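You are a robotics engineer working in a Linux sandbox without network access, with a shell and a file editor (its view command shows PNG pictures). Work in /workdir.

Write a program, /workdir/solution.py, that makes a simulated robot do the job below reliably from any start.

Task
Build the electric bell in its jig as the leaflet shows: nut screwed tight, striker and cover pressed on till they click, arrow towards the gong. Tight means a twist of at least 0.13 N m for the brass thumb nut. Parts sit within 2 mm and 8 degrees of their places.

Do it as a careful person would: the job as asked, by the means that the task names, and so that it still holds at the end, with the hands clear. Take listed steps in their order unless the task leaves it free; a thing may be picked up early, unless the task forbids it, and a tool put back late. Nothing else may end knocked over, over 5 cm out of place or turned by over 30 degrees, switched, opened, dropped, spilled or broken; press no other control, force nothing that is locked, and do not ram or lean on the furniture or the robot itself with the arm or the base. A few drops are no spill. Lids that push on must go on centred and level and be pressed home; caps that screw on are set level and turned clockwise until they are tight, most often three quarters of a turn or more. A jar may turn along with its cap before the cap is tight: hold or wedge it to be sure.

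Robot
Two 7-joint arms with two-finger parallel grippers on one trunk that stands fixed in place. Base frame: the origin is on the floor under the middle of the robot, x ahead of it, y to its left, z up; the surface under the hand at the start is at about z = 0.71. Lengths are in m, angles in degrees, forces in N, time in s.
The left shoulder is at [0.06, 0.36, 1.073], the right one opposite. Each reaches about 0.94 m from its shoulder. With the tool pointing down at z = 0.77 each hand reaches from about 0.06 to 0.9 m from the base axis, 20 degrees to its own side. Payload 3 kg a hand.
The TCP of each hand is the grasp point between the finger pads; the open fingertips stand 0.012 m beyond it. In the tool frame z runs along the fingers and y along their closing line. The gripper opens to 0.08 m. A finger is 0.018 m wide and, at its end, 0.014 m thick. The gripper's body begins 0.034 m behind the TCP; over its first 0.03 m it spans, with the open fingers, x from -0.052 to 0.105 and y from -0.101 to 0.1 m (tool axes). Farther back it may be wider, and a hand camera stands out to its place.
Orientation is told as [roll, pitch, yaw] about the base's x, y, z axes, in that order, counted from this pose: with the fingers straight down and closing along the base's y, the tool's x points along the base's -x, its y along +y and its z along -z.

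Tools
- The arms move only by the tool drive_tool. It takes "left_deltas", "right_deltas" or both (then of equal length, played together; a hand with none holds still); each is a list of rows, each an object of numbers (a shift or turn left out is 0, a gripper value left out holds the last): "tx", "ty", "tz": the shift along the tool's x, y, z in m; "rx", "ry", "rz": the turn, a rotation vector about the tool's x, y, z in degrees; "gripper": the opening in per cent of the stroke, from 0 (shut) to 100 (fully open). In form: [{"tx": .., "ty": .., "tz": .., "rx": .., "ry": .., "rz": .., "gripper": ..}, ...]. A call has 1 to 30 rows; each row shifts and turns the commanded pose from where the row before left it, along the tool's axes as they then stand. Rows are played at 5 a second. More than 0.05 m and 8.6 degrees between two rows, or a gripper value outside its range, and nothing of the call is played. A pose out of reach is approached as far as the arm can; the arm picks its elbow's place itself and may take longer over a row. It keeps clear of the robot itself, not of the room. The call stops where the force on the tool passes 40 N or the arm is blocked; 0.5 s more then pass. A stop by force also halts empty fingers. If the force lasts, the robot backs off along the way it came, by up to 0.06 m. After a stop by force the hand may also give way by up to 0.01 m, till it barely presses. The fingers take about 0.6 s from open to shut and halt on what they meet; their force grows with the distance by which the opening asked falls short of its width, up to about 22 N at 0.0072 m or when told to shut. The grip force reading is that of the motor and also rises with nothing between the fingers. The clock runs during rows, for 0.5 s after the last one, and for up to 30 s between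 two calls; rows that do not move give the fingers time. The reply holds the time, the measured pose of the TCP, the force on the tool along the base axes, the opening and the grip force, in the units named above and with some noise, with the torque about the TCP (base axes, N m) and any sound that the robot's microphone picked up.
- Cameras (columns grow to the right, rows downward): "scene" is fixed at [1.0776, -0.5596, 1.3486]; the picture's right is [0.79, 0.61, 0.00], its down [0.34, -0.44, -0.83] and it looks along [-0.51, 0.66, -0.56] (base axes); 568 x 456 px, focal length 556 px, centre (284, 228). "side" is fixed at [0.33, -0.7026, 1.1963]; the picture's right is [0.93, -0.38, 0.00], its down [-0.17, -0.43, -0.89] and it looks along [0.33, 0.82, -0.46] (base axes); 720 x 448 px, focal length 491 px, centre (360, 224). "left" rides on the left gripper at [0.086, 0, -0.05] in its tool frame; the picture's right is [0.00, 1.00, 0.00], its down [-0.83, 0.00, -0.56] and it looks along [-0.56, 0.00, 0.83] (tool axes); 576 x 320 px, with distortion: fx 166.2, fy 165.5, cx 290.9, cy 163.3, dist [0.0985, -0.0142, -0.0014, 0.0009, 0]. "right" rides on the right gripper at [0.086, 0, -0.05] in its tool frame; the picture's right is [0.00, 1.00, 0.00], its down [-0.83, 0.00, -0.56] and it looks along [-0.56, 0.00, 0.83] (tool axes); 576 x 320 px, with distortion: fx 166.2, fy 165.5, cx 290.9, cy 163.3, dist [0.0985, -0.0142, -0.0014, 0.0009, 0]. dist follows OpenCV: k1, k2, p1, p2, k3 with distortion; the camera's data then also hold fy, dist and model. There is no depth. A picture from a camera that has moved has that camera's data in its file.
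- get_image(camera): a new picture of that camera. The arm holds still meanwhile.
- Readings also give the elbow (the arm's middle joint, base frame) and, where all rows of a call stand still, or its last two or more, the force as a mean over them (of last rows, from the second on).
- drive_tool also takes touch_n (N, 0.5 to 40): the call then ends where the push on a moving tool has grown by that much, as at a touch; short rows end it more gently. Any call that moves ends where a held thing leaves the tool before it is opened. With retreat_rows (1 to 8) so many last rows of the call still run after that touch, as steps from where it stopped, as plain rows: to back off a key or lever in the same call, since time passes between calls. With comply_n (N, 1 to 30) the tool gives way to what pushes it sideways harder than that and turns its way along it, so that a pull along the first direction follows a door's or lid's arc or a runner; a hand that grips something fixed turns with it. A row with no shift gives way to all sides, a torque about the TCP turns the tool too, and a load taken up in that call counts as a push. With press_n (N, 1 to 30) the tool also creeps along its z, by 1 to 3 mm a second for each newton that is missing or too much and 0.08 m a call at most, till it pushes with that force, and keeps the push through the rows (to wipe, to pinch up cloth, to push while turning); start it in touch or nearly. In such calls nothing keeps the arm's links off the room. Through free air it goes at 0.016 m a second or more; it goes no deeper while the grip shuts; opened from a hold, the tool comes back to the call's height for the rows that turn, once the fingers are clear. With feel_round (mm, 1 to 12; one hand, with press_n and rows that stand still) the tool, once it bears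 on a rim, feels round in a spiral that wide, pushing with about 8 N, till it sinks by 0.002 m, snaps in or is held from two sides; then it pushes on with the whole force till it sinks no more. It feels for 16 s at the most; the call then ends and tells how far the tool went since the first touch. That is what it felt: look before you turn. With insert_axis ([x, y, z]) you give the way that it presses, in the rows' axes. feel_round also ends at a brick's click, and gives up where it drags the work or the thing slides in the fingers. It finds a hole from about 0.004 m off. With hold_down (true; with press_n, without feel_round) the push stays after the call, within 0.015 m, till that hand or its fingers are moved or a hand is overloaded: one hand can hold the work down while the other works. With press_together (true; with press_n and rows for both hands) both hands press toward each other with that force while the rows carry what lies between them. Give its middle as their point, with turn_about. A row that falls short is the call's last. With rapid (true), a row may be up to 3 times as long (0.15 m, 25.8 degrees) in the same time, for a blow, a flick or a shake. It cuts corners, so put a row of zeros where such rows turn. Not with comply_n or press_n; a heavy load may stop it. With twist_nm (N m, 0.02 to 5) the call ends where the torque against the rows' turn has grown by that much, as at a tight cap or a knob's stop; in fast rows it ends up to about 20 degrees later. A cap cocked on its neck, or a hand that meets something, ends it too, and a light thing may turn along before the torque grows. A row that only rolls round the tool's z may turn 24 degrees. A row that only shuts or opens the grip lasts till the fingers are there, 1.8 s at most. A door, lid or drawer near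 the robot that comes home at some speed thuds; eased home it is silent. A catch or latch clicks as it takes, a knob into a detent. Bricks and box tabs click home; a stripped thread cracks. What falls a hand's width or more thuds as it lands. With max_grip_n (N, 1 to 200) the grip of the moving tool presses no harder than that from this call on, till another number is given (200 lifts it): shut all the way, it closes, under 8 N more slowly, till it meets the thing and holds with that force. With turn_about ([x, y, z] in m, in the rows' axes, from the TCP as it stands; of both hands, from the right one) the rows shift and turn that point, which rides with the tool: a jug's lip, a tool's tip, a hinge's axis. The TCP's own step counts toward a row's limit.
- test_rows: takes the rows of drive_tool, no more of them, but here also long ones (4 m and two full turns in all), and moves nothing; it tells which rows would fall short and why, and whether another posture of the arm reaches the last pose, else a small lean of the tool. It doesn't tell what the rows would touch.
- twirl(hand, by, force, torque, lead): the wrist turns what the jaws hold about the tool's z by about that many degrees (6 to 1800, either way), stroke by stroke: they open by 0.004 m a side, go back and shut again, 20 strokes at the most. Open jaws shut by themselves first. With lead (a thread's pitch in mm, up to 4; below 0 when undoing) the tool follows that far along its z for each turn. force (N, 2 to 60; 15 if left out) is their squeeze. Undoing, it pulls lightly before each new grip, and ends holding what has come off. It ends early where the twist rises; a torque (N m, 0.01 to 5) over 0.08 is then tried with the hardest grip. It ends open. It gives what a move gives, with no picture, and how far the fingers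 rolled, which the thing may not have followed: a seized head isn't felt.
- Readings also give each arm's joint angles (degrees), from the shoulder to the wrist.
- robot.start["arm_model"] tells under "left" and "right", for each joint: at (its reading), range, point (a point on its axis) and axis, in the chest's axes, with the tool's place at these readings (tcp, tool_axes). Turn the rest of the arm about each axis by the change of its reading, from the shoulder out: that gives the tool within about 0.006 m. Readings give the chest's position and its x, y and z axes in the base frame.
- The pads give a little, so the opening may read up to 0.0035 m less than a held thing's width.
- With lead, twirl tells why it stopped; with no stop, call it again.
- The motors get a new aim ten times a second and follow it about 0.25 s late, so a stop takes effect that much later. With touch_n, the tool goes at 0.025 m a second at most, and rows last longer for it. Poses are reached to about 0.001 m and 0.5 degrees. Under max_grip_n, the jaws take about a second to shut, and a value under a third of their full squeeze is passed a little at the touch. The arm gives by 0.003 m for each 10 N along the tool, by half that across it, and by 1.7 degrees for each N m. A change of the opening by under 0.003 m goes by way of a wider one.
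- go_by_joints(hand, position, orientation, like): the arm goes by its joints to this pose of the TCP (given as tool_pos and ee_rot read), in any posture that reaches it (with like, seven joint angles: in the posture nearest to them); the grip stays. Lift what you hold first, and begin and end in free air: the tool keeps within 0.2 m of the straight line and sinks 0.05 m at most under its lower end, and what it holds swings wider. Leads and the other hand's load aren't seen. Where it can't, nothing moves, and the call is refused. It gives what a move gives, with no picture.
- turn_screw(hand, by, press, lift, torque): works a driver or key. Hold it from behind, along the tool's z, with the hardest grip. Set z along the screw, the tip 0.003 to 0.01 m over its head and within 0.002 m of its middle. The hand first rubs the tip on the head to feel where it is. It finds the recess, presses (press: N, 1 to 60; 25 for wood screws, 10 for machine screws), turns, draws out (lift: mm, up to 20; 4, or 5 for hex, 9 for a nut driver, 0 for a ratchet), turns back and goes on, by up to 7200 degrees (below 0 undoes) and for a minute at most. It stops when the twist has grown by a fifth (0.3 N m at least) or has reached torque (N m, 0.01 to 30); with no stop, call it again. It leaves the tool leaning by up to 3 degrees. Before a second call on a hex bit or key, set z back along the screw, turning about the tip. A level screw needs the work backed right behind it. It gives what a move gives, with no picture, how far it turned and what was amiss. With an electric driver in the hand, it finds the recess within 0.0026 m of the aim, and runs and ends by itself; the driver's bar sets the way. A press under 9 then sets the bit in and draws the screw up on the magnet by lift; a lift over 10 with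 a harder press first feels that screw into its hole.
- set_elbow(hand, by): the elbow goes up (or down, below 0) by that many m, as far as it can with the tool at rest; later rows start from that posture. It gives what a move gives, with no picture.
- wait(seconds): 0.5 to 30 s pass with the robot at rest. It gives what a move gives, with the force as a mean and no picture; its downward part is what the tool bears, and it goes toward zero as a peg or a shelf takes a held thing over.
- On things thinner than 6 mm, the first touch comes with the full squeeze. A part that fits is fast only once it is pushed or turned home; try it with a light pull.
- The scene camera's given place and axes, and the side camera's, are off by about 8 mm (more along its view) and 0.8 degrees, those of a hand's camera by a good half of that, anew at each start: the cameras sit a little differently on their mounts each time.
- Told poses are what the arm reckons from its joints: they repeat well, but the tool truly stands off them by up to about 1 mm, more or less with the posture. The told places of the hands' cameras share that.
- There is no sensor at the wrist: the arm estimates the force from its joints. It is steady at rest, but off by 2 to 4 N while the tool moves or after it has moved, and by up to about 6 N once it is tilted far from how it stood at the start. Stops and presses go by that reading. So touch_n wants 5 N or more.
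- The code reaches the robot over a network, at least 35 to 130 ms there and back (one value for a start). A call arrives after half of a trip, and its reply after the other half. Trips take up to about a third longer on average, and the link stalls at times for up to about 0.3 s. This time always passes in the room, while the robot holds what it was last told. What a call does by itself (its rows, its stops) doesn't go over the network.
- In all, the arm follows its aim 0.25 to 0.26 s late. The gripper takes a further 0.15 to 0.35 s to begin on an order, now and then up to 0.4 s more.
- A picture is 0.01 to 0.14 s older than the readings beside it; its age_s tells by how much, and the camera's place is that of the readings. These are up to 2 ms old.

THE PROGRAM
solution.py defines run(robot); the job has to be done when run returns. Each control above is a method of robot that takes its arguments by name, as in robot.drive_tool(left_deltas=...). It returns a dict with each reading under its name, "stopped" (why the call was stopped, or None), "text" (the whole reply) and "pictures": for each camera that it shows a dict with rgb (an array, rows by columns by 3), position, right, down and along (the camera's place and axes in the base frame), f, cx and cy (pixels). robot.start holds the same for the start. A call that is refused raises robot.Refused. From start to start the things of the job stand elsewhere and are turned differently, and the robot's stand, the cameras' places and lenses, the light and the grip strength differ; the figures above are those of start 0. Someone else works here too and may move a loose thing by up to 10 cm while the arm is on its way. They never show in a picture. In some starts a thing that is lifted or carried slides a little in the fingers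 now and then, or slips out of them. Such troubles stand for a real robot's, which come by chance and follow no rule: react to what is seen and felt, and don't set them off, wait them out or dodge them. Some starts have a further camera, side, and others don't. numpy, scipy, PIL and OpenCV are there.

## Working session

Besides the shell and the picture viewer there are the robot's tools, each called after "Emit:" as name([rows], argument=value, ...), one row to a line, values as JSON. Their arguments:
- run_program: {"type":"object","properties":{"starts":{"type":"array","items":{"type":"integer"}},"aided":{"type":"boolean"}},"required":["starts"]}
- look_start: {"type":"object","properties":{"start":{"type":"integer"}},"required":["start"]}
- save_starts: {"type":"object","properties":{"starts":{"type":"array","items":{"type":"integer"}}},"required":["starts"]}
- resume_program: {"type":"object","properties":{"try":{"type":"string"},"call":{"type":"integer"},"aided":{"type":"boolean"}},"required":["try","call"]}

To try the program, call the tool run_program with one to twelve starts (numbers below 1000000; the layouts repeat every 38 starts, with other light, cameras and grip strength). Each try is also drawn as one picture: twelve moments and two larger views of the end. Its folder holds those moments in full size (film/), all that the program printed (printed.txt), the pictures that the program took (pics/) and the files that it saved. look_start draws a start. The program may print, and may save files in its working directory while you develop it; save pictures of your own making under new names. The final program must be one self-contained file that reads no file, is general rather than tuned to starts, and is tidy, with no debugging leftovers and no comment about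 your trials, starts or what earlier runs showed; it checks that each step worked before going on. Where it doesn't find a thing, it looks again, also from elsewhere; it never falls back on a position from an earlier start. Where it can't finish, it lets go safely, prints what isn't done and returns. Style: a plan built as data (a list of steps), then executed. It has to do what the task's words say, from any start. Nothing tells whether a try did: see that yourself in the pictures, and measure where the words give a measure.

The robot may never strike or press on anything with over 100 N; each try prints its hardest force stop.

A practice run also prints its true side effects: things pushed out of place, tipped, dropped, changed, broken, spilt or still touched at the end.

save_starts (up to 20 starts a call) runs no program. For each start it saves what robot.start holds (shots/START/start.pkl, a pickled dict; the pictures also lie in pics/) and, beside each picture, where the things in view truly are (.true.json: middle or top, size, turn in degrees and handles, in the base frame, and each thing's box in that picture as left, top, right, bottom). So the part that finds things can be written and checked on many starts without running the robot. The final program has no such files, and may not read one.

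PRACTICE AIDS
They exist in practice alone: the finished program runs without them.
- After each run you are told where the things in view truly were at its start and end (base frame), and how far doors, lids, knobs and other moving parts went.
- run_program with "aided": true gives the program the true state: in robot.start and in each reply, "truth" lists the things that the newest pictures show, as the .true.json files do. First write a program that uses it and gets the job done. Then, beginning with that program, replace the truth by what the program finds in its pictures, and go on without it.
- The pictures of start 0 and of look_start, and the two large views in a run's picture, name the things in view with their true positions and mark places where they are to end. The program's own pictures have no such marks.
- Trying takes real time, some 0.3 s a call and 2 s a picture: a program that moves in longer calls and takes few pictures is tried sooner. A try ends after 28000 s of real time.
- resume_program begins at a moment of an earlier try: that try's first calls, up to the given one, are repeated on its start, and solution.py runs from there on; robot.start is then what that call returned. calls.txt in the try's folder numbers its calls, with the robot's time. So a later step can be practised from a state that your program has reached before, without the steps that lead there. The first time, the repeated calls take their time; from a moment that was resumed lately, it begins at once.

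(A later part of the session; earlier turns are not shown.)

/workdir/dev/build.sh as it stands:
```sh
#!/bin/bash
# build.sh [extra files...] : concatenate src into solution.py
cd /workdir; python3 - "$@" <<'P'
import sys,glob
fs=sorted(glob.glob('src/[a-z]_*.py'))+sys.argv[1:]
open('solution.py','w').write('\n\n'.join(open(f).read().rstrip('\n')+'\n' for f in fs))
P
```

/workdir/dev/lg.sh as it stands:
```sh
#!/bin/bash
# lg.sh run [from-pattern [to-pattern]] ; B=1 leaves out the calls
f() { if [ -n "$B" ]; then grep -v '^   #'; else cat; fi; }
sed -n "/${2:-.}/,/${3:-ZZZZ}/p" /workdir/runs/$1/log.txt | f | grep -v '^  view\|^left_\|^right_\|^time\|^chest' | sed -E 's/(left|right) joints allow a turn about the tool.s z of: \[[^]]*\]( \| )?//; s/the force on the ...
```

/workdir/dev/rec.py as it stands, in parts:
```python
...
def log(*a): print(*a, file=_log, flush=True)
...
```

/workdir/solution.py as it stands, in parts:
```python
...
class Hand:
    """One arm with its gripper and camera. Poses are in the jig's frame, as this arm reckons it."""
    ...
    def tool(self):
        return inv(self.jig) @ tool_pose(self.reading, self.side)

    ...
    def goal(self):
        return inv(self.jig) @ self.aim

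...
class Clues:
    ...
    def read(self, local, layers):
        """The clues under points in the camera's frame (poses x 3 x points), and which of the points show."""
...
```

```bash
cd /workdir/dev; cat > drop.py <<'P'
# practice only: let carried parts fall far more often than they do by themselves
_drive = Hand.drive; _rng = np.random.default_rng(); _drops = []
_ODDS = {'striker': 0.22, 'gong': 0.15, 'cover': 0.12, 'nut': 0.15, 'spacer': 0.13, 'coil': 0.09, 'yoke': 0.12}
def _drive2(self, poses, opening=None, **options):
    if (self.thing and opening is None and len(poses) >= 2 and options.get('touch_n', 12) == 12 and 'press_n' not in options and self.holds
            and len(_drops) < 4 and _drops.count(self.thing.kind.name) < 2 and _rng.random() < _ODDS[self.thing.kind.name]):
        k = len(poses) - 1 if self.goal[2, 3] < 40 else int(_rng.integers(len(poses)))
        stop = _drive(self, poses[:k], **options)
        if stop: return stop
        _drops.append(self.thing.kind.name)
        _drive(self, poses[k:k + 2], min(self.opening + 7, 80), **options)
        _drive(self, [self.goal], 0)
        log('DROP', self.thing.kind.name, self.tool[:3, 3].round()); print('DROP', self.thing.kind.name, self.tool[:3, 3].round())
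        return 'dropped on purpose'
    return _drive(self, poses, opening, **options)
Hand.drive = _drive2
P
cd ..; dev/build.sh dev/rec.py dev/wrap.py dev/drop.py; python3 -c "
import ast;ast.parse(open('solution.py').read())"; df -h /workdir | tail -1; du -sh runs
```

```text
/dev/vda        252G  5.7G   76G   7% /
4.0G	runs
```

Emit:
run_program(starts=[32,34,35,36,0,5,8,13], aided=true)

```text
start 32: the program ran to its end; ended at 1041 s after 475 calls; force stops 0; side effects: none; picture: runs/025_start32/film.png
truly, at the start (base frame, m): iron yoke middle [0.568, 0.271, 0.739], turned 93.0 degrees; bell coil middle [0.619, 0.054, 0.734], turned 6.0 degrees; bell coil middle [0.449, 0.132, 0.734], turned -115.0 degrees; white gong spacer middle [0.423, -0.089, 0.719], turned -153.0 degrees; chrome gong middle [0.533, -0.222, 0.733], turned -74.0 degrees; brass thumb nut middle [0.517, -0.289, 0.717], turned 55.0 degrees; bell striker middle [0.531, 0.155, 0.731], turned 152.0 degrees; red bell cover middle [0.672, -0.027, 0.741], turned -98.0 degrees; bell leaflet middle [0.522, 0.507, 0.843], turned -91.0 degrees; wound coil middle [0.898, -0.176, 0.937], turned -90.0 degrees; wound coil middle [0.898, -0.076, 0.937], turned -90.0 degrees; wound coil middle [0.898, -0.276, 0.937], turned -90.0 degrees; wound coil middle [0.898, 0.024, 0.937], turned -90.0 degrees; brown scrap box middle [0.803, 0.406, 0.78], turned -86.0 degrees; broken bobbin middle [0.75, 0.37, 0.723], turned -90.0 degrees; started masking tape roll middle [0.726, -0.116, 0.714], turned -90.0 degrees
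truly, at the end (base frame, m): iron yoke middle [0.536, 0.052, 0.747], turned 90.0 degrees; bell coil middle [0.521, 0.052, 0.75], turned 90.0 degrees; bell coil middle [0.55, 0.052, 0.75], turned -90.0 degrees; white gong spacer middle [0.535, -0.013, 0.742], turned -57.0 degrees; chrome gong middle [0.535, -0.014, 0.744], turned -57.0 degrees; brass thumb nut middle [0.535, -0.013, 0.759], turned 170.0 degrees; bell striker middle [0.536, 0.045, 0.764], turned -90.0 degrees; red bell cover middle [0.535, 0.062, 0.757], turned -90.0 degrees; taped coil middle [0.135, 0.805, 0.757], turned 57.0 degrees; bell leaflet middle [0.522, 0.507, 0.843], turned -91.0 degrees; taped coil middle [0.09, 0.81, 0.757], turned 18.0 degrees; taped coil middle [0.11, 0.85, 0.757], turned -73.0 degrees; taped coil middle [0.04, 0.8, 0.757], turned -80.0 degrees
truly, parts that move: tape strip length turns from 0 (shut) to 110 (open) degrees: -0.1 at the start, -0.1 to -0.1 on the way, -0.1 at the end; tape strip length turns from 0 (shut) to 110 (open) degrees: -0.1 at the start, -0.1 to -0.1 on the way, -0.1 at the end; tape strip length turns from 0 (shut) to 110 (open) degrees: -0.1 at the start, -0.1 to -0.1 on the way, -0.1 at the end; tape strip length turns from 0 (shut) to 110 (open) degrees: -0.1 at the start, -0.1 to -0.1 on the way, -0.1 at the end; tape strip length turns from 0 (shut) to 110 (open) degrees: -0.1 at the start, -0.1 to -0.1 on the way, -0.1 at the end; tape strip length turns from 0 (shut) to 110 (open) degrees: -0.1 at the start, -0.1 to -0.1 on the way, -0.1 at the end; tape strip length turns from 0 (shut) to 110 (open) degrees: -0.1 at the start, -0.1 to -0.1 on the way, -0.1 at the end; tape strip length turns from 0 (shut) to 110 (open) degrees: 0.1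 at the start, 0.1 to 0.1 on the way, 0.1 at the end
DROP coil [-30.  16.  66.]
coil: dropped on purpose
DROP gong [96. -1. 85.]
gong: dropped on purpose
DROP gong [36.  0. 85.]
gong: the gong is not in its seat
gong: the gong is not where it was
DROP nut [313. -18.  44.]
nut: dropped on purpose
The bell is built.
real 1952 cpu 209 MB 303

start 34: the program ran to its end; ended at 1094 s after 481 calls; force stops 0; side effects: none; picture: runs/025_start34/film.png
truly, at the start (base frame, m): iron yoke middle [0.526, 0.015, 0.739], turned -65.0 degrees; bell coil middle [0.309, 0.13, 0.722], turned 113.0 degrees; bell coil middle [0.377, 0.221, 0.734], turned 21.0 degrees; white gong spacer middle [0.552, -0.032, 0.719], turned -55.0 degrees; chrome gong middle [0.529, -0.289, 0.727], turned -173.0 degrees; brass thumb nut middle [0.462, -0.335, 0.717], turned -109.0 degrees; bell striker middle [0.495, 0.153, 0.731], turned 170.0 degrees; red bell cover middle [0.564, -0.109, 0.745], turned 83.0 degrees; tape strip middle [0.707, -0.225, 0.8], turned -85.0 degrees; tape strip middle [0.708, -0.203, 0.8], turned -85.0 degrees; tape strip length middle [0.72, -0.224, 0.8], turned to -0.1 degrees (shut 0.0, open 110.0); tape strip length middle [0.72, -0.202, 0.8], turned to -0.1 degrees (shut 0.0, open 110.0); wound coil middle [0.798, -0.226, 0.937], turned -90.0 degrees; tape strip middle [0.71, -0.128, 0.8], turned -87.0 degrees; tape strip middle [0.707, 0.163, 0.8], turned -86.0 degrees; wound coil middle [0.798, -0.326, 0.937], turned -90.0 degrees
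truly, at the end (base frame, m): iron yoke middle [0.435, 0.002, 0.747], turned -90.0 degrees; bell coil middle [0.449, 0.001, 0.75], turned 90.0 degrees; bell coil middle [0.42, 0.002, 0.75], turned 88.0 degrees; white gong spacer middle [0.435, -0.063, 0.742], turned -173.0 degrees; chrome gong middle [0.435, -0.063, 0.744], turned 153.0 degrees; brass thumb nut middle [0.435, -0.063, 0.759], turned -41.0 degrees; bell striker middle [0.435, -0.005, 0.764], turned -90.0 degrees; red bell cover middle [0.435, 0.012, 0.757], turned -90.0 degrees; bell leaflet middle [0.437, 0.466, 0.843], turned -91.0 degrees; taped coil middle [0.08, 0.76, 0.757], turned -43.0 degrees; taped coil middle [0.035, 0.755, 0.757], turned 57.0 degrees; taped coil middle [0.055, 0.795, 0.757], turned -36.0 degrees
truly, parts that move: tape strip length turns from 0 (shut) to 110 (open) degrees: -0.1 at the start, -0.1 to -0.1 on the way, -0.1 at the end; tape strip length turns from 0 (shut) to 110 (open) degrees: -0.1 at the start, -0.1 to -0.1 on the way, -0.1 at the end; tape strip length turns from 0 (shut) to 110 (open) degrees: -0.1 at the start, -0.1 to -0.1 on the way, -0.1 at the end; tape strip length turns from 0 (shut) to 110 (open) degrees: -0.1 at the start, -0.1 to -0.1 on the way, -0.1 at the end; tape strip length turns from 0 (shut) to 110 (open) degrees: -0.1 at the start, -0.1 to -0.1 on the way, -0.1 at the end; tape strip length turns from 0 (shut) to 110 (open) degrees: 0.1 at the start, 0.1 to 0.1 on the way, 0.1 at the end; tape strip length turns from 0 (shut) to 110 (open) degrees: 0.1 at the start, 0.1 to 0.1 on the way, 0.1 at the end; tape strip length turns from 0 (shut) to 110 (open) degrees: -0 at the start, -0 to -0 on the way, -0 at the end
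DROP coil [-245.  -57.   62.]
coil: dropped on purpose
DROP coil [-30. -15.  65.]
DROP gong [37.  0. 40.]
gong: dropped on purpose
nut: the nut is not where it was
DROP striker [-175.   96.   62.]
striker: dropped on purpose
The bell is built.
real 2060 cpu 228 MB 305

start 35: the program ran to its end; ended at 1042 s after 483 calls; force stops 0; side effects: none; picture: runs/025_start35/film.png
truly, at the start (base frame, m): iron yoke middle [0.672, 0.045, 0.724], turned -174.0 degrees; bell coil middle [0.438, 0.13, 0.734], turned -95.0 degrees; bell coil middle [0.437, 0.037, 0.734], turned -81.0 degrees; white gong spacer middle [0.613, -0.13, 0.734], turned -56.0 degrees; chrome gong middle [0.66, -0.257, 0.726], turned 169.0 degrees; brass thumb nut middle [0.49, -0.349, 0.717], turned 112.0 degrees; bell striker middle [0.673, 0.168, 0.723], turned 1.0 degrees; red bell cover middle [0.457, -0.214, 0.748], turned 94.0 degrees; black bell base middle [0.535, -0.027, 0.747], turned -90.0 degrees; bell board middle [0.535, -0.027, 0.724], turned -90.0 degrees; started masking tape roll middle [0.726, -0.166, 0.714], turned -90.0 degrees; tape strip middle [0.81, -0.128, 0.8], turned -87.0 degrees; tape strip middle [0.809, -0.113, 0.8], turned -87.0 degrees; tape strip middle [0.81, -0.099, 0.8], turned -86.0 degrees; wound coil middle [0.898, 0.174, 0.937], turned -90.0 degrees; tape strip length middle [0.822, -0.128, 0.8], turned to -0.1 degrees (shut 0.0, open 110.0)
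truly, at the end (base frame, m): iron yoke middle [0.535, 0.002, 0.747], turned -90.0 degrees; bell coil middle [0.52, 0.003, 0.75], turned -90.0 degrees; bell coil middle [0.55, 0.002, 0.75], turned -90.0 degrees; white gong spacer middle [0.536, -0.063, 0.742], turned -68.0 degrees; chrome gong middle [0.536, -0.063, 0.744], turned 103.0 degrees; brass thumb nut middle [0.536, -0.063, 0.759], turned 128.0 degrees; bell striker middle [0.536, -0.005, 0.764], turned -90.0 degrees; red bell cover middle [0.536, 0.012, 0.757], turned -90.0 degrees; taped coil middle [0.18, 0.76, 0.757], turned -43.0 degrees; taped coil middle [0.135, 0.755, 0.757], turned 57.0 degrees; taped coil middle [0.155, 0.795, 0.757], turned -36.0 degrees; taped coil middle [0.09, 0.76, 0.757], turned 18.0 degrees; taped coil middle [0.11, 0.8, 0.757], turned -73.0 degrees; taped coil middle [0.04, 0.75, 0.757], turned -80.0 degrees; bell leaflet middle [0.525, 0.468, 0.843], turned -90.0 degrees; taped coil middle [0.08, 0.84, 0.757], turned 41.0 degrees
truly, parts that move: tape strip length turns from 0 (shut) to 110 (open) degrees: -0.1 at the start, -0.1 to -0.1 on the way, -0.1 at the end; tape strip length turns from 0 (shut) to 110 (open) degrees: -0.1 at the start, -0.1 to -0.1 on the way, -0.1 at the end; tape strip length turns from 0 (shut) to 110 (open) degrees: -0.1 at the start, -0.1 to -0.1 on the way, -0.1 at the end; tape strip length turns from 0 (shut) to 110 (open) degrees: 0.1 at the start, 0.1 to 0.1 on the way, 0.1 at the end; tape strip end turns from 0 (shut) to 110 (open) degrees: -0 at the start, -0 to -0 on the way, -0 at the end; tape strip end turns from 0 (shut) to 110 (open) degrees: -0 at the start, -0 to -0 on the way, -0 at the end; tape strip end turns from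 0 (shut) to 110 (open) degrees: -0 at the start, -0 to -0 on the way, -0 at the end; tape strip length turns from 0 (shut) to 110 (open) degrees: -0.1 at the start, -0.1 to -0.1 on the way, -0.1 at the end
DROP yoke [-72. 137.  53.]
yoke: dropped on purpose
DROP coil [-65. -65.  79.]
coil: dropped on purpose
DROP coil [-46. -25.  85.]
coil: the coil is not in its seat
coil: there is no room to set the coil down
DROP gong [231. 125.  49.]
gong: dropped on purpose
The bell is built.
real 1985 cpu 228 MB 322

start 36: the program ran to its end; ended at 943 s after 430 calls; force stops 0; side effects: none; picture: runs/025_start36/film.png
truly, at the start (base frame, m): iron yoke middle [0.351, -0.281, 0.739], turned -137.0 degrees; bell coil middle [0.313, -0.027, 0.723], turned -113.0 degrees; bell coil middle [0.439, 0.003, 0.734], turned -170.0 degrees; white gong spacer middle [0.433, -0.337, 0.734], turned 149.0 degrees; chrome gong middle [0.387, -0.401, 0.726], turned -180.0 degrees; brass thumb nut middle [0.531, -0.096, 0.732], turned 29.0 degrees; bell striker middle [0.455, 0.08, 0.738], turned 27.0 degrees; red bell cover middle [0.557, -0.409, 0.741], turned -118.0 degrees; wound coil middle [0.798, 0.074, 0.937], turned -90.0 degrees; wound coil middle [0.798, -0.026, 0.937], turned -90.0 degrees; black bell base middle [0.435, -0.127, 0.747], turned -90.0 degrees; tape strip middle [0.707, -0.325, 0.8], turned -85.0 degrees; bell board middle [0.435, -0.127, 0.724], turned -90.0 degrees; wound coil middle [0.798, -0.426, 0.937], turned -90.0 degrees; tape strip length middle [0.72, -0.324, 0.8], turned to -0.1 degrees (shut 0.0, open 110.0); tape strip middle [0.708, -0.303, 0.8], turned -85.0 degrees
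truly, at the end (base frame, m): iron yoke middle [0.435, -0.098, 0.747], turned 90.0 degrees; bell coil middle [0.449, -0.097, 0.75], turned -90.0 degrees; bell coil middle [0.42, -0.097, 0.75], turned 91.0 degrees; white gong spacer middle [0.435, -0.163, 0.742], turned -119.0 degrees; chrome gong middle [0.436, -0.162, 0.744], turned 70.0 degrees; brass thumb nut middle [0.435, -0.163, 0.759], turned 51.0 degrees; bell striker middle [0.435, -0.105, 0.764], turned -90.0 degrees; red bell cover middle [0.435, -0.088, 0.757], turned -90.0 degrees; taped coil middle [0.08, 0.66, 0.757], turned -43.0 degrees; taped coil middle [0.055, 0.695, 0.757], turned -36.0 degrees; taped coil middle [0.035, 0.655, 0.757], turned 57.0 degrees; taped coil middle [-0.01, 0.66, 0.757], turned 18.0 degrees; bell leaflet middle [0.42, 0.353, 0.843], turned -92.0 degrees; black rag middle [0.338, 0.879, 0.753], its own corners [[0.207, 0.981, 0.746], [0.247, 0.783, 0.751], [0.472, 0.742, 0.746], [0.434, 0.974, 0.746]], 71% lying open
truly, parts that move: tape strip length turns from 0 (shut) to 110 (open) degrees: -0.1 at the start, -0.1 to -0.1 on the way, -0.1 at the end; tape strip length turns from 0 (shut) to 110 (open) degrees: -0.1 at the start, -0.1 to -0.1 on the way, -0.1 at the end; tape strip length turns from 0 (shut) to 110 (open) degrees: 0.1 at the start, 0.1 to 0.1 on the way, 0.1 at the end; tape strip length turns from 0 (shut) to 110 (open) degrees: -0.1 at the start, -0.1 to -0.1 on the way, -0.1 at the end; tape strip length turns from 0 (shut) to 110 (open) degrees: 0 at the start, 0 to 0 on the way, 0 at the end; tape strip length turns from 0 (shut) to 110 (open) degrees: -0.1 at the start, -0.1 to -0.1 on the way, -0.1 at the end; tape strip length turns from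 0 (shut) to 110 (open) degrees: -0.1 at the start, -0.1 to -0.1 on the way, -0.1 at the end; tape strip length turns from 0 (shut) to 110 (open) degrees: -0.1 at the start, -0.1 to -0.1 on the way, -0.1 at the end
DROP yoke [105. -48.  85.]
yoke: dropped on purpose
DROP spacer [210.  -3.  60.]
spacer: dropped on purpose
DROP nut [12. 33. 85.]
nut: dropped on purpose
nut: the nut is not in its seat
The bell is built.
real 1806 cpu 185 MB 310

start 0: the program ran to its end; ended at 1076 s after 498 calls; force stops 0; side effects: none; picture: runs/025_start0/film.png
truly, at the start (base frame, m): iron yoke middle [0.606, 0.086, 0.739], turned -81.0 degrees; bell coil middle [0.438, 0.101, 0.734], turned -102.0 degrees; bell coil middle [0.409, 0.191, 0.723], turned 89.0 degrees; white gong spacer middle [0.529, -0.236, 0.734], turned 45.0 degrees; chrome gong middle [0.436, 0.001, 0.733], turned -83.0 degrees; brass thumb nut middle [0.527, -0.31, 0.717], turned 106.0 degrees; bell striker middle [0.61, 0.176, 0.731], turned -115.0 degrees; red bell cover middle [0.672, -0.232, 0.741], turned 14.0 degrees; wound coil middle [0.898, -0.126, 0.937], turned -90.0 degrees; bell leaflet middle [0.521, 0.454, 0.843], turned -92.0 degrees; wound coil middle [0.898, -0.226, 0.937], turned -90.0 degrees; wound coil middle [0.898, -0.026, 0.937], turned -90.0 degrees; tape strip middle [0.81, -0.129, 0.8], turned -87.0 degrees; tape strip middle [0.809, -0.113, 0.8], turned -87.0 degrees; tape strip middle [0.81, -0.1, 0.8], turned -86.0 degrees; tape strip middle [0.807, -0.085, 0.8], turned -86.0 degrees
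truly, at the end (base frame, m): iron yoke middle [0.535, 0.002, 0.747], turned -91.0 degrees; bell coil middle [0.52, 0.003, 0.75], turned -90.0 degrees; bell coil middle [0.55, 0.002, 0.75], turned -90.0 degrees; white gong spacer middle [0.535, -0.063, 0.742], turned 105.0 degrees; chrome gong middle [0.535, -0.063, 0.744], turned 31.0 degrees; brass thumb nut middle [0.535, -0.063, 0.759], turned -64.0 degrees; bell striker middle [0.535, -0.005, 0.764], turned -90.0 degrees; red bell cover middle [0.535, 0.012, 0.757], turned -90.0 degrees; taped coil middle [0.18, 0.76, 0.757], turned -43.0 degrees; taped coil middle [0.135, 0.755, 0.757], turned 57.0 degrees; taped coil middle [0.155, 0.795, 0.757], turned -36.0 degrees; taped coil middle [0.09, 0.76, 0.757], turned 18.0 degrees; taped coil middle [0.11, 0.8, 0.757], turned -73.0 degrees; taped coil middle [0.04, 0.75, 0.757], turned -80.0 degrees; taped coil middle [0.055, 0.795, 0.757], turned -56.0 degrees; bell leaflet middle [0.521, 0.454, 0.843], turned -92.0 degrees
truly, parts that move: tape strip length turns from 0 (shut) to 110 (open) degrees: -0.1 at the start, -0.1 to -0.1 on the way, -0.1 at the end; tape strip length turns from 0 (shut) to 110 (open) degrees: -0.1 at the start, -0.1 to -0.1 on the way, -0.1 at the end; tape strip length turns from 0 (shut) to 110 (open) degrees: -0.1 at the start, -0.1 to -0.1 on the way, -0.1 at the end; tape strip length turns from 0 (shut) to 110 (open) degrees: 0.1 at the start, 0.1 to 0.1 on the way, 0.1 at the end; tape strip length turns from 0 (shut) to 110 (open) degrees: 0.1 at the start, 0.1 to 0.1 on the way, 0.1 at the end; turret clamp lever turns from 0 (shut) to 55 (open) degrees: -0 at the start, -0 to -0 on the way, -0 at the end
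DROP coil [-142.    7.   70.]
coil: dropped on purpose
DROP coil [-112.   14.   85.]
DROP spacer [209.  -6.  61.]
spacer: dropped on purpose
DROP spacer [37.  0. 57.]
The bell is built.
real 2039 cpu 215 MB 310

start 5: the program ran to its end; ended at 1316 s after 573 calls; force stops 0; side effects: none; picture: runs/025_start5/film.png
truly, at the start (base frame, m): iron yoke middle [0.403, -0.03, 0.739], turned -28.0 degrees; bell coil middle [0.619, 0.107, 0.719], turned -32.0 degrees; bell coil middle [0.359, 0.115, 0.723], turned 74.0 degrees; white gong spacer middle [0.595, -0.009, 0.719], turned 131.0 degrees; chrome gong middle [0.616, -0.129, 0.723], turned 170.0 degrees; brass thumb nut middle [0.471, -0.285, 0.72], turned -1.0 degrees; bell striker middle [0.566, 0.19, 0.726], turned -13.0 degrees; red bell cover middle [0.607, -0.242, 0.743], turned 99.0 degrees; wound coil middle [0.848, -0.226, 0.937], turned -90.0 degrees; tape strip middle [0.757, -0.225, 0.8], turned -85.0 degrees; tape strip middle [0.758, -0.203, 0.8], turned -85.0 degrees; tape strip length middle [0.77, -0.224, 0.8], turned to -0.1 degrees (shut 0.0, open 110.0); wound coil middle [0.848, -0.326, 0.937], turned -90.0 degrees; tape strip length middle [0.77, -0.202, 0.8], turned to -0.1 degrees (shut 0.0, open 110.0); tape strip length middle [0.782, -0.223, 0.8], turned to 0.1 degrees (shut 0.0, open 110.0); wound coil middle [0.848, -0.126, 0.937], turned -90.0 degrees
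truly, at the end (base frame, m): iron yoke middle [0.485, 0.002, 0.747], turned 90.0 degrees; bell coil middle [0.47, 0.002, 0.75], turned -90.0 degrees; bell coil middle [0.5, 0.002, 0.75], turned -89.0 degrees; white gong spacer middle [0.485, -0.062, 0.742], turned -142.0 degrees; chrome gong middle [0.485, -0.063, 0.744], turned -51.0 degrees; brass thumb nut middle [0.485, -0.063, 0.759], turned -44.0 degrees; bell striker middle [0.486, -0.005, 0.764], turned -89.0 degrees; red bell cover middle [0.485, 0.012, 0.757], turned -90.0 degrees; taped coil middle [0.085, 0.755, 0.757], turned 57.0 degrees; bell leaflet middle [0.489, 0.453, 0.843], turned -93.0 degrees; taped coil middle [0.04, 0.76, 0.757], turned 18.0 degrees; taped coil middle [-0.01, 0.75, 0.757], turned -80.0 degrees
truly, parts that move: tape strip length turns from 0 (shut) to 110 (open) degrees: -0.1 at the start, -0.1 to -0.1 on the way, -0.1 at the end; tape strip length turns from 0 (shut) to 110 (open) degrees: -0.1 at the start, -0.1 to -0.1 on the way, -0.1 at the end; tape strip length turns from 0 (shut) to 110 (open) degrees: 0.1 at the start, 0.1 to 0.1 on the way, 0.1 at the end; tape strip length turns from 0 (shut) to 110 (open) degrees: -0.1 at the start, -0.1 to 0.1 on the way, -0.1 at the end; tape strip length turns from 0 (shut) to 110 (open) degrees: -0.1 at the start, -0.1 to -0.1 on the way, -0.1 at the end; tape strip length turns from 0 (shut) to 110 (open) degrees: 0.1 at the start, 0.1 to 0.1 on the way, 0.1 at the end; tape strip length turns from 0 (shut) to 110 (open) degrees: -0.1 at the start, -0.1 to -0.1 on the way, -0.1 at the end; tape strip length turns from 0 (shut) to 110 (open) degrees: 0.1 at the start, 0.1 to 0.1 on the way, 0.1 at the end
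DROP spacer [-18. 116.  47.]
spacer: dropped on purpose
DROP spacer [-18. 117.  44.]
DROP gong [101. 130.  50.]
gong: dropped on purpose
DROP gong [109. 141.  48.]
nut: there is no room to set the nut down
The bell is built.
real 2342 cpu 289 MB 313

start 8: the program ran to its end; ended at 871 s after 358 calls; force stops 0; side effects: none; picture: runs/025_start8/film.png
truly, at the start (base frame, m): iron yoke middle [0.359, 0.15, 0.739], turned 110.0 degrees; bell coil middle [0.315, 0.257, 0.722], turned -86.0 degrees; bell coil middle [0.529, 0.157, 0.734], turned 83.0 degrees; white gong spacer middle [0.362, 0.089, 0.734], turned 95.0 degrees; chrome gong middle [0.45, -0.121, 0.733], turned -134.0 degrees; brass thumb nut middle [0.519, -0.027, 0.732], turned -113.0 degrees; bell striker middle [0.483, 0.23, 0.737], turned 151.0 degrees; red bell cover middle [0.56, 0.066, 0.743], turned 139.0 degrees; wound coil middle [0.798, -0.076, 0.937], turned -90.0 degrees; tape strip middle [0.71, -0.079, 0.8], turned -87.0 degrees; tape strip middle [0.708, -0.153, 0.8], turned -85.0 degrees; tape strip middle [0.709, -0.063, 0.8], turned -87.0 degrees; wound coil middle [0.798, -0.176, 0.937], turned -90.0 degrees; tape strip middle [0.71, -0.05, 0.8], turned -86.0 degrees; tape strip middle [0.707, -0.175, 0.8], turned -85.0 degrees; tape strip length middle [0.722, -0.078, 0.8], turned to -0.1 degrees (shut 0.0, open 110.0)
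truly, at the end (base frame, m): iron yoke middle [0.435, 0.051, 0.747], turned 90.0 degrees; bell coil middle [0.38, 0.294, 0.725], turned 141.0 degrees; bell coil middle [0.421, 0.051, 0.75], turned 90.0 degrees; white gong spacer middle [0.362, 0.089, 0.734], turned 95.0 degrees; chrome gong middle [0.45, -0.121, 0.733], turned -134.0 degrees; brass thumb nut middle [0.519, -0.027, 0.732], turned -113.0 degrees; bell striker middle [0.483, 0.23, 0.737], turned 151.0 degrees; red bell cover middle [0.56, 0.066, 0.743], turned 139.0 degrees; black bell base middle [0.435, 0.022, 0.747], turned -90.0 degrees; wound coil middle [0.798, 0.124, 0.937], turned -90.0 degrees; bell board middle [0.435, 0.023, 0.724], turned -90.0 degrees; wound coil middle [0.798, 0.024, 0.937], turned -90.0 degrees; wound coil middle [0.798, 0.224, 0.937], turned -90.0 degrees; wound coil middle [0.798, -0.076, 0.937], turned -90.0 degrees; started masking tape roll middle [0.626, -0.116, 0.714], turned -90.0 degrees; empty bobbin middle [0.843, 0.126, 0.812], turned 41.0 degrees
truly, parts that move: tape strip length turns from 0 (shut) to 110 (open) degrees: -0.1 at the start, -0.1 to -0.1 on the way, -0.1 at the end; tape strip length turns from 0 (shut) to 110 (open) degrees: -0.1 at the start, -0.1 to -0.1 on the way, -0.1 at the end; tape strip length turns from 0 (shut) to 110 (open) degrees: -0.1 at the start, -0.1 to -0.1 on the way, -0.1 at the end; turret handle turns from 0 (shut) to 180 (open) degrees: 0 at the start, 0 to 0 on the way, 0 at the end; tape strip length turns from 0 (shut) to 110 (open) degrees: -0.1 at the start, -0.1 to -0.1 on the way, -0.1 at the end; tape strip length turns from 0 (shut) to 110 (open) degrees: -0.1 at the start, -0.1 to -0.1 on the way, -0.1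 at the end; tape strip length turns from 0 (shut) to 110 (open) degrees: -0.1 at the start, -0.1 to -0.1 on the way, -0.1 at the end; tape strip length turns from 0 (shut) to 110 (open) degrees: -0.1 at the start, -0.1 to -0.1 on the way, -0.1 at the end
DROP yoke [-28.   0.  42.]
yoke: dropped on purpose
DROP coil [-230.  -64.   76.]
coil: dropped on purpose
coil: the hand fell short of its aim
coil: the hand fell short of its aim
the hand fell short of its aim
Not done: coil, coil, spacer, gong, nut, striker, cover
real 1602 cpu 323 MB 325

start 13: the program ran to its end; ended at 1018 s after 477 calls; force stops 0; side effects: none; picture: runs/025_start13/film.png
truly, at the start (base frame, m): iron yoke middle [0.622, -0.114, 0.724], turned -53.0 degrees; bell coil middle [0.365, 0.135, 0.719], turned -47.0 degrees; bell coil middle [0.37, -0.158, 0.726], turned 41.0 degrees; white gong spacer middle [0.435, -0.233, 0.734], turned -14.0 degrees; chrome gong middle [0.524, -0.156, 0.733], turned 122.0 degrees; brass thumb nut middle [0.399, -0.295, 0.717], turned -16.0 degrees; bell striker middle [0.519, 0.191, 0.735], turned -99.0 degrees; red bell cover middle [0.556, -0.292, 0.745], turned -180.0 degrees; wound coil middle [0.848, 0.174, 0.937], turned -90.0 degrees; tape strip middle [0.757, 0.163, 0.8], turned -86.0 degrees; tape strip middle [0.759, 0.149, 0.8], turned -86.0 degrees; tape strip length middle [0.769, 0.164, 0.8], turned to -0.1 degrees (shut 0.0, open 110.0); tape strip middle [0.76, 0.134, 0.8], turned -86.0 degrees; tape strip length middle [0.771, 0.149, 0.8], turned to -0.1 degrees (shut 0.0, open 110.0); tape strip length middle [0.781, 0.165, 0.8], turned to 0.1 degrees (shut 0.0, open 110.0); tape strip middle [0.759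, 0.12, 0.8], turned -86.0 degrees
truly, at the end (base frame, m): iron yoke middle [0.485, 0.002, 0.747], turned -90.0 degrees; bell coil middle [0.47, 0.002, 0.75], turned 90.0 degrees; bell coil middle [0.5, 0.002, 0.75], turned -90.0 degrees; white gong spacer middle [0.485, -0.063, 0.742], turned 29.0 degrees; chrome gong middle [0.485, -0.062, 0.744], turned 87.0 degrees; brass thumb nut middle [0.485, -0.063, 0.759], turned 104.0 degrees; bell striker middle [0.485, -0.005, 0.764], turned -90.0 degrees; red bell cover middle [0.485, 0.012, 0.757], turned -90.0 degrees; taped coil middle [0.13, 0.76, 0.757], turned -43.0 degrees; taped coil middle [0.085, 0.755, 0.757], turned 57.0 degrees; bell leaflet middle [0.482, 0.465, 0.843], turned -89.0 degrees; taped coil middle [0.105, 0.795, 0.757], turned -36.0 degrees; taped coil middle [0.04, 0.76, 0.757], turned 18.0 degrees; taped coil middle [0.06, 0.8, 0.757], turned -73.0 degrees; taped coil middle [-0.01, 0.75, 0.757], turned -80.0 degrees
truly, parts that move: tape strip length turns from 0 (shut) to 110 (open) degrees: -0.1 at the start, -0.1 to -0.1 on the way, -0.1 at the end; tape strip length turns from 0 (shut) to 110 (open) degrees: -0.1 at the start, -0.1 to -0.1 on the way, -0.1 at the end; tape strip length turns from 0 (shut) to 110 (open) degrees: 0.1 at the start, 0.1 to 0.1 on the way, 0.1 at the end; tape strip length turns from 0 (shut) to 110 (open) degrees: -0.1 at the start, -0.1 to -0.1 on the way, -0.1 at the end; tape strip length turns from 0 (shut) to 110 (open) degrees: -0.1 at the start, -0.1 to -0.1 on the way, -0.1 at the end; tape strip length turns from 0 (shut) to 110 (open) degrees: -0.1 at the start, -0.1 to -0.1 on the way, -0.1 at the end; tape strip length turns from 0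 (shut) to 110 (open) degrees: -0.1 at the start, -0.1 to -0.1 on the way, -0.1 at the end; tape strip length turns from 0 (shut) to 110 (open) degrees: -0.1 at the start, -0.1 to -0.1 on the way, -0.1 at the end
DROP coil [139. -40.  34.]
coil: dropped on purpose
DROP nut [215. -50.  85.]
nut: dropped on purpose
DROP striker [124.   0.  61.]
striker: dropped on purpose
DROP striker [-56.   1.  85.]
The bell is built.
real 1922 cpu 209 MB 303
```

```bash
cd /workdir; W=200 dev/lg.sh 025_start8 "DROP coil" | head -120
```

```text
DROP coil [-230. -64. 76.]
SETBACK dropped on purpose
 #143 t305 r drive n1 g0 -> [-230.01 -64.19 76.26] F[-2. -3. -2.] w0.0 gf29 j[79 43 -16] 
 #144 t306 r drive n1 g29 -> [-230.11 -64.19 76.26] F[-2. -3. -2.] w29.1 gf0 j[79 43 -16] 
ADVANCE coil t306 (array([-234.5, -59.3, 6.2]), 90)
 #145 t310 r drive n16 g- -> [23.34 164.21 373.95] F[0. -1. -2.] w29.1 gf0 j[50 18 -20] 
 #146 t314 r go_by n0 g- {'position': [0.3, -0.62, 1.1], 'orientation': [-3.1805546814635168e-15, -1.2722218725854067e-14, -39.99999999999999], 'like': [-47.24965361952673, -36.40570666293346, -0.0011
 #147 t318 l go_by n0 g- {'position': [0.6, 0.0, 1.1], 'orientation': [0.0, -1.2722218725854067e-14, 0.0], 'like': [33.68776009429562, 16.870549847766167, 0.0002566164618262424, 91.75318495758498, 0.0
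 #148 t322 l drive n15 g80 -> [-233.53 -63.23 87.98] F[1. -2. 0.] w80.0 gf0 j[24 3 -5] 
 #151 t331 l drive n30 g80 -> [-233.41 -68.16 286.77] F[1. -1. -1.] w80.0 gf0 j[49 -49 -31] 
 #152 t333 l drive n4 g80 -> [-233.21 -70.36 286.97] F[-0. 0. 1.] w80.0 gf0 j[52 -52 -34] 
 straighten [52. -52. -34. 169. -44. 53. -118.] [23. -45. -3. 171. -13. 42. -140.] sweep 9.0 0.0
 #153 t334 l go_by n0 g- {'position': [0.36548045086950637, 0.2559594526711994, 1.0119141096962296], 'orientation': [0.5321265112965582, 14.213209116355376, -170.19601480697312], 'like': [23.153921973
 #154 t336 l drive n5 g80 -> [-233.72 -70.05 100.07] F[1. 0. 0.] w80.0 gf0 j[36 3 -31] 
 find coil q0.94 seen 6436 [-271.5 -55.3 0.3] tilt 79 was [-234.5 -59.3 6.2] False
ADVANCE coil t337 found (array([-271.5, -55.3, 0.3]), 80)
 move None
 #157 t363 l drive n26 g80 -> [-298.19 -102.24 387.62] F[1. -1. -2.] w80.0 gf0 j[11 -71 -8] 
 #158 t365 l drive n7 g80 -> [-297.9 -101.52 318.52] F[-1. -0. -0.] w80.0 gf0 j[56 -99 -53] left hand out of reach, approached as far as the arm can: row 2 (row 2: joint 2, 4 at its end (1 is at the s
 #159 t366 l drive n4 g- -> [-267.21 -76.42 323.16] F[-0. -0. -0.] w80.0 gf0 j[60 -84 -51] 
SETBACK the hand fell short of its aim
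ADVANCE coil t366 found (array([-271.5, -55.3, 0.3]), 80)
 move None
 #160 t377 l drive n4 g80 -> [-297.79 -103.94 387.72] F[0. -0. -0.] w80.0 gf0 j[56 -90 -38] 
 straighten [56. -90. -38. 166. -46. 81. 17.] [0. -70. 2. 170. 14. 62. -33.] sweep 33.0 0.0
 #161 t380 l go_by n0 g- {'position': [0.33233485415628206, 0.32065054230503165, 1.1124981483837049], 'orientation': [0.5640973257992898, -21.605316055190418, -30.222436657011865], 'like': [0.03100325
 #162 t381 l drive n7 g80 -> [-298.7 -102.11 307.32] F[-0. -0. -1.] w80.0 gf0 j[-53 -98 49] left hand out of reach, approached as far as the arm can: row 2 (row 2: joint 2, 4 at its end (1 is at the s
 #163 t383 l drive n4 g- -> [-267.81 -76.41 313.56] F[-1. -0. 0.] w80.0 gf0 j[-48 -91 52] 
SETBACK the hand fell short of its aim
ADVANCE coil t382 found seated (array([-29.3, -15. , 25.3]), 0)
 #164 t388 l drive n20 g80 -> [-30.62 -10.89 400.35] F[0. -1. 0.] w80.0 gf0 j[-39 -42 64] 
 straighten [-39. -42. 64. 124. 38. 80. -161.] [40. -15. 0. 127. 0. 67. -130.] sweep 77.0 0.0
 #165 t391 l go_by n0 g- {'position': [0.4245717612240796, 0.05333575254859482, 1.1246736697329627], 'orientation': [0.4984854151479136, 0.17820678619979208, -170.2945616740539], 'like': [39.944608581
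 #166 t393 l drive n7 g80 -> [-30.94 -12.01 105.85] F[-0. -1. -0.] w80.0 gf0 j[38 15 2] 
 #169 t400 l drive n21 g80 -> [-32.04 -18.21 106.34] F[0. 0. -0.] w80.0 gf0 j[61 15 -19] 
 seat fit [0.42 0.04 0.42 0.09 0.02] [0.29 0.37 0.71] [0.23 0.37 -0.96] raw [0.23 0.62 1.03]
ADVANCE coil t401 found (array([-271.5, -55.3, 0.3]), 80)
 move None
 #172 t417 l drive n17 g80 -> [-298.19 -103.04 387.42] F[0. -2. 0.] w80.0 gf0 j[33 -77 -26] 
 straighten [33. -77. -26. 169. -24. 65. -2.] [-0. -70. 2. 169. 14. 62. -33.] sweep 11.0 -0.0
 #173 t419 l go_by n0 g- {'position': [0.33264985415628207, 0.3207905423050316, 1.112393148383705], 'orientation': [0.4241281821618536, -21.570468842171223, -30.152491956175425], 'like': [-0.096033763
 #174 t420 l drive n7 g80 -> [-297.5 -102.61 308.02] F[-1. -2. 0.] w80.0 gf0 j[-53 -99 49] left hand out of reach, approached as far as the arm can: row 2 (row 2: joint 2, 4 at its end (1 is at the sh
 #175 t422 l drive n5 g- -> [-267.51 -77.21 313.26] F[-0. 0. -0.] w80.0 gf0 j[-47 -89 51] 
SETBACK the hand fell short of its aim
ADVANCE coil t422 found (array([-271.5, -55.3, 0.3]), 80)
 move None
 #176 t435 l drive n4 g80 -> [-298.29 -103.04 387.02] F[-2. -0. 0.] w80.0 gf0 j[-50 -86 33] 
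 straighten [-50. -86. 33. 164. 54. 92. -69.] [-0. -70. 2. 169. 14. 62. -33.] sweep 23.0 0.0
 #177 t437 l go_by n0 g- {'position': [0.33264985415628207, 0.3208255423050317, 1.1122531483837046], 'orientation': [0.49408274533679164, -21.5353288131344, -30.222431625353796], 'like': [-0.047349982
 #178 t439 l drive n7 g80 -> [-297.6 -101.71 307.62] F[-2. -1. 0.] w80.0 gf0 j[-53 -99 49] left hand out of reach, approached as far as the arm can: row 2 (row 2: joint 2, 4 at its end (1 is at the sh
 #179 t440 l drive n5 g- -> [-267.61 -76.91 314.16] F[1. -1. -0.] w80.0 gf0 j[-47 -90 51] 
SETBACK the hand fell short of its aim
ADVANCE coil t440 None
 #180 t444 l drive n14 g- -> [21.74 165.16 376.23] F[1. 1. 0.] w80.0 gf0 j[-90 -67 81] 
 straighten [-90. -67. 81. 86. 67. 100. 0.] [34. 17. 0. 92. 0. 72. 34.] sweep 373.0 0.0
 #181 t448 l go_by n0 g- {'position': [0.6002799999999999, 0.0002799999999999746, 1.1001750000000001], 'orientation': [-0.0702377640042224, 0.1398807922748992, 0.10515813986645924], 'like': [33.614226
 #182 t452 l go_by n0 g- {'position': [0.25, 0.62, 1.1], 'orientation': [3.1805546814635168e-15, -1.2722218725854067e-14, 39.99999999999999], 'like': [-53.843287124930306, -43.00708840808463, 0.001874
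 #183 t455 r go_by n0 g- {'position': [0.6, 0.0, 1.1], 'orientation': [0.0, -1.2722218725854067e-14, 0.0], 'like': [33.71702652504665, 16.86344232613661, -4.950480310022822e-05, 91.79592047819136, -0.
 #184 t458 r drive n13 g80 -> [-15.04 -39.06 92.92] F[-0. -1. -1.] w80.0 gf0 j[34 22 14] 
 #187 t462 r drive n8 g80 -> [-19.49 -14.99 148.43] F[-2. -0. -2.] w80.0 gf0 j[39 20 9] 
 #190 t467 r drive n16 g80 -> [30.53 112.85 130.83] F[1. -2. -0.] w80.0 gf0 j[30 31 0] 
 #193 t471 r drive n9 g80 -> [152.61 -19.07 139.94] F[0. 0. -2.] w80.0 gf0 j[30 12 3] 
 #196 t475 r drive n10 g80 -> [164.1 27.94 121.37] F[-1. -1. -2.] w80.0 gf0 j[30 11 -2] 
 find coil q0.84 seen 1615 [-271.6 -51.2 1.6] tilt 55 was None False
 #199 t488 r drive n11 g- -> [22.54 164.41 375.65] F[-1. -2. -1.] w80.0 gf0 j[32 17 2] 
 #200 t491 r go_by n0 g- {'position': [0.3, -0.62, 1.1], 'orientation': [-3.1805546814635168e-15, -1.2722218725854067e-14, -39.99999999999999], 'like': [-47.24965361952673, -36.40570666293346, -0.0011
 #201 t494 l go_by n0 g- {'position': [0.6, 0.0, 1.1], 'orientation': [0.0, -1.2722218725854067e-14, 0.0], 'like': [33.68776009429562, 16.870549847766167, 0.0002566164618262424, 91.75318495758498, 0.0
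 #202 t498 l drive n11 g80 -> [-7.54 7.92 89.58] F[-1. 0. 1.] w80.0 gf0 j[30 21 10] 
 #205 t501 l drive n6 g80 -> [-10.04 2.03 143.77] F[0. 0. 0.] w80.0 gf0 j[34 15 7] 
 #208 t504 l drive n7 g80 -> [-70.68 162.25 125.03] F[-1. -0. 1.] w80.0 gf0 j[28 38 1] 
 #211 t510 l drive n21 g80 -> [-152.24 33.31 194.73] F[-1. 0. 0.] w80.0 gf0 j[22 4 -5] 
 #212 t511 l drive n1 g80 -> [-152.35 34.26 163.93] F[-2. 0. 1.] w80.0 gf0 j[22 8 -4] 
 #215 t515 l drive n7 g80 -> [-124.73 -35.58 134.72] F[-0. 0. 0.] w80.0 gf0 j[32 1 0] 
 find coil q0.80 seen 3736 [-273.7 -55.5 0.9] tilt 73 was None False
ADVANCE coil t515 found (array([-273.7, -55.5, 0.9]), 74)
 move None
 #218 t539 l drive n30 g80 -> [-263.62 -59.86 224.79] F[0. 0. 1.] w80.0 gf0 j[40 -30 -24] 
 #219 t540 l drive n3 g80 -> [-263.93 -59.55 94.79] F[-0. -1. 0.] w80.0 gf0 j[35 1 -25] 
 #222 t548 l drive n25 g80 -> [-300.59 -104.34 388.42] F[2. 0. 0.] w80.0 gf0 j[18 -73 -14] 
 #223 t549 l drive n7 g80 -> [-300.7 -102.03 319.42] F[0. -0. 1.] w80.0 gf0 j[55 -99 -52] left hand out of reach, approached as far as the arm can: row 2 (row 2: joint 2, 4 at its end (1 is at the sho
 #224 t551 l drive n4 g- -> [-269.71 -77.73 324.16] F[0. 1. -1.] w80.0 gf0 j[59 -84 -50] 
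SETBACK the hand fell short of its aim
ADVANCE coil t550 found seated (array([-29.3, -15. , 25.3]), 0)
 #225 t554 l drive n10 g80 -> [-32.63 -19.32 235.83] F[-0. -2. 1.] w80.0 gf0 j[128 -42 -84] 
 straighten [128. -42. -84. 137. -50. 61. 26.] [41. -4. -0. 141. -1. 43. -9.] sweep 110.0 0.0
 #226 t558 l go_by n0 g- {'position': [0.416830557732532, 0.05465730946238457, 0.9606987032222335], 'orientation': [0.5276539162941909, 0.5201072005936362, -50.295000052681864], 'like': [40.6947242165
 #227 t560 l drive n3 g80 -> [-31.54 -18.61 106.64] F[-1. 1. 0.] w80.0 gf0 j[42 14 -1] 
 #230 t565 l drive n17 g80 -> [-31.54 -11.21 106.75] F[-0. -1. 1.] w80.0 gf0 j[22 15 16] 
 seat fit [0.44 -0.02 0.4 0. -0.06] [0.25 0.44 0.72] [0.6 0.84 -0.27] raw [0.2 0.75 0.99]
ADVANCE coil t566 found (array([-273.7, -55.5, 0.9]), 74)
 move None
 #233 t578 l drive n10 g80 -> [-264.22 -60.36 164.29] F[0. -2. 0.] w80.0 gf0 j[5 -17 12] 
 #234 t579 l drive n2 g80 -> [-263.43 -60.25 95.39] F[0. 1. 0.] w80.0 gf0 j[-7 1 17] 
 #237 t586 l drive n25 g80 -> [-300.49 -103.54 388.22] F[-0. -1. 1.] w80.0 gf0 j[-4 -70 5] 
 #238 t588 l drive n7 g80 -> [-300.6 -103.11 307.12] F[0. -2. -0.] w80.0 gf0 j[-53 -99 49] left hand out of reach, approached as far as the arm can: row 2 (row 2: joint 2, 4 at its end (1 is at the sh
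 #239 t589 l drive n4 g- -> [-269.91 -77.71 313.56] F[1. -1. 1.] w80.0 gf0 j[-49 -91 52] 
SETBACK the hand fell short of its aim
ADVANCE coil t589 found (array([-273.7, -55.5, 0.9]), 74)
 move None
 #240 t602 l drive n22 g80 -> [-264.4 -60.04 395.19] F[1. 0. 1.] w80.0 gf0 j[-40 -67 46] 
 straighten [-40. -67. 46. 150. 30. 80. -128.] [21. -44. -0. 151. -15. 73. -85.] sweep 41.0 -1.0
 #241 t605 l go_by n0 g- {'position': [0.375764630486539, 0.2867194432308424, 1.119392463165252], 'orientation': [0.37688083732481564, 14.249758165658632, -110.34854091877872], 'like': [21.26255136412
 #242 t607 l drive n7 g80 -> [-263.73 -60.65 94.79] F[-0. -0. 0.] w80.0 gf0 j[6 1 4] 
 #245 t614 l drive n25 g80 -> [-300.49 -103.34 388.72] F[1. -1. -2.] w80.0 gf0 j[2 -70 0] 
 #246 t616 l drive n7 g80 -> [-300.4 -101.6 304.52] F[-0. -1. -1.] w80.0 gf0 j[-54 -99 50] left hand out of reach, approached as far as the arm can: row 3 (row 3: joint 2, 4 at its end (1 is at the sh
 #247 t618 l drive n5 g- -> [-269.51 -76.51 311.46] F[1. 1. -1.] w80.0 gf0 j[-48 -90 52] 
SETBACK the hand fell short of its aim
ADVANCE coil t617 found (array([-273.7, -55.5, 0.9]), 74)
 move None
 #248 t631 l drive n22 g80 -> [-263.5 -60.34 394.59] F[0. -0. -0.] w80.0 gf0 j[-42 -69 47] 
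 straighten [-42. -69. 47. 149. 32. 81. -130.] [21. -44. -0. 151. -15. 73. -85.] sweep 45.0 -0.0
 #249 t634 l go_by n0 g- {'position': [0.37565963048653905, 0.28640444323084246, 1.119182463165252], 'orientation': [0.27226257419555794, 14.424994149690855, -110.41832461655011], 'like': [21.42370554
 #250 t636 l drive n7 g80 -> [-264.83 -58.75 95.19] F[0. 1. 0.] w80.0 gf0 j[6 1 4] 
 #253 t643 l drive n25 g80 -> [-301.29 -102.64 388.02] F[1. 0. -1.] w80.0 gf0 j[2 -70 0] 
 #254 t645 l drive n7 g80 -> [-301.2 -101.2 304.22] F[1. -2. -0.] w80.0 gf0 j[-54 -99 50] left hand out of reach, approached as far as the arm can: row 3 (row 3: joint 2, 4 at its end (1 is at the sho
 #255 t647 l drive n5 g- -> [-269.61 -76.1 311.16] F[-2. -0. 1.] w80.0 gf0 j[-48 -90 52] 
SETBACK the hand fell short of its aim
ADVANCE coil t647 found seated (array([-29.3, -15. , 25.3]), 0)
 #256 t652 l drive n20 g80 -> [-30.22 -11.19 399.65] F[-2. 0. -0.] w80.0 gf0 j[-41 -46 64] 
 straighten [-41. -46. 64. 124. 41. 82. -163.] [40. -15. 0. 127. 0. 67. -130.] sweep 86.0 -0.0
```

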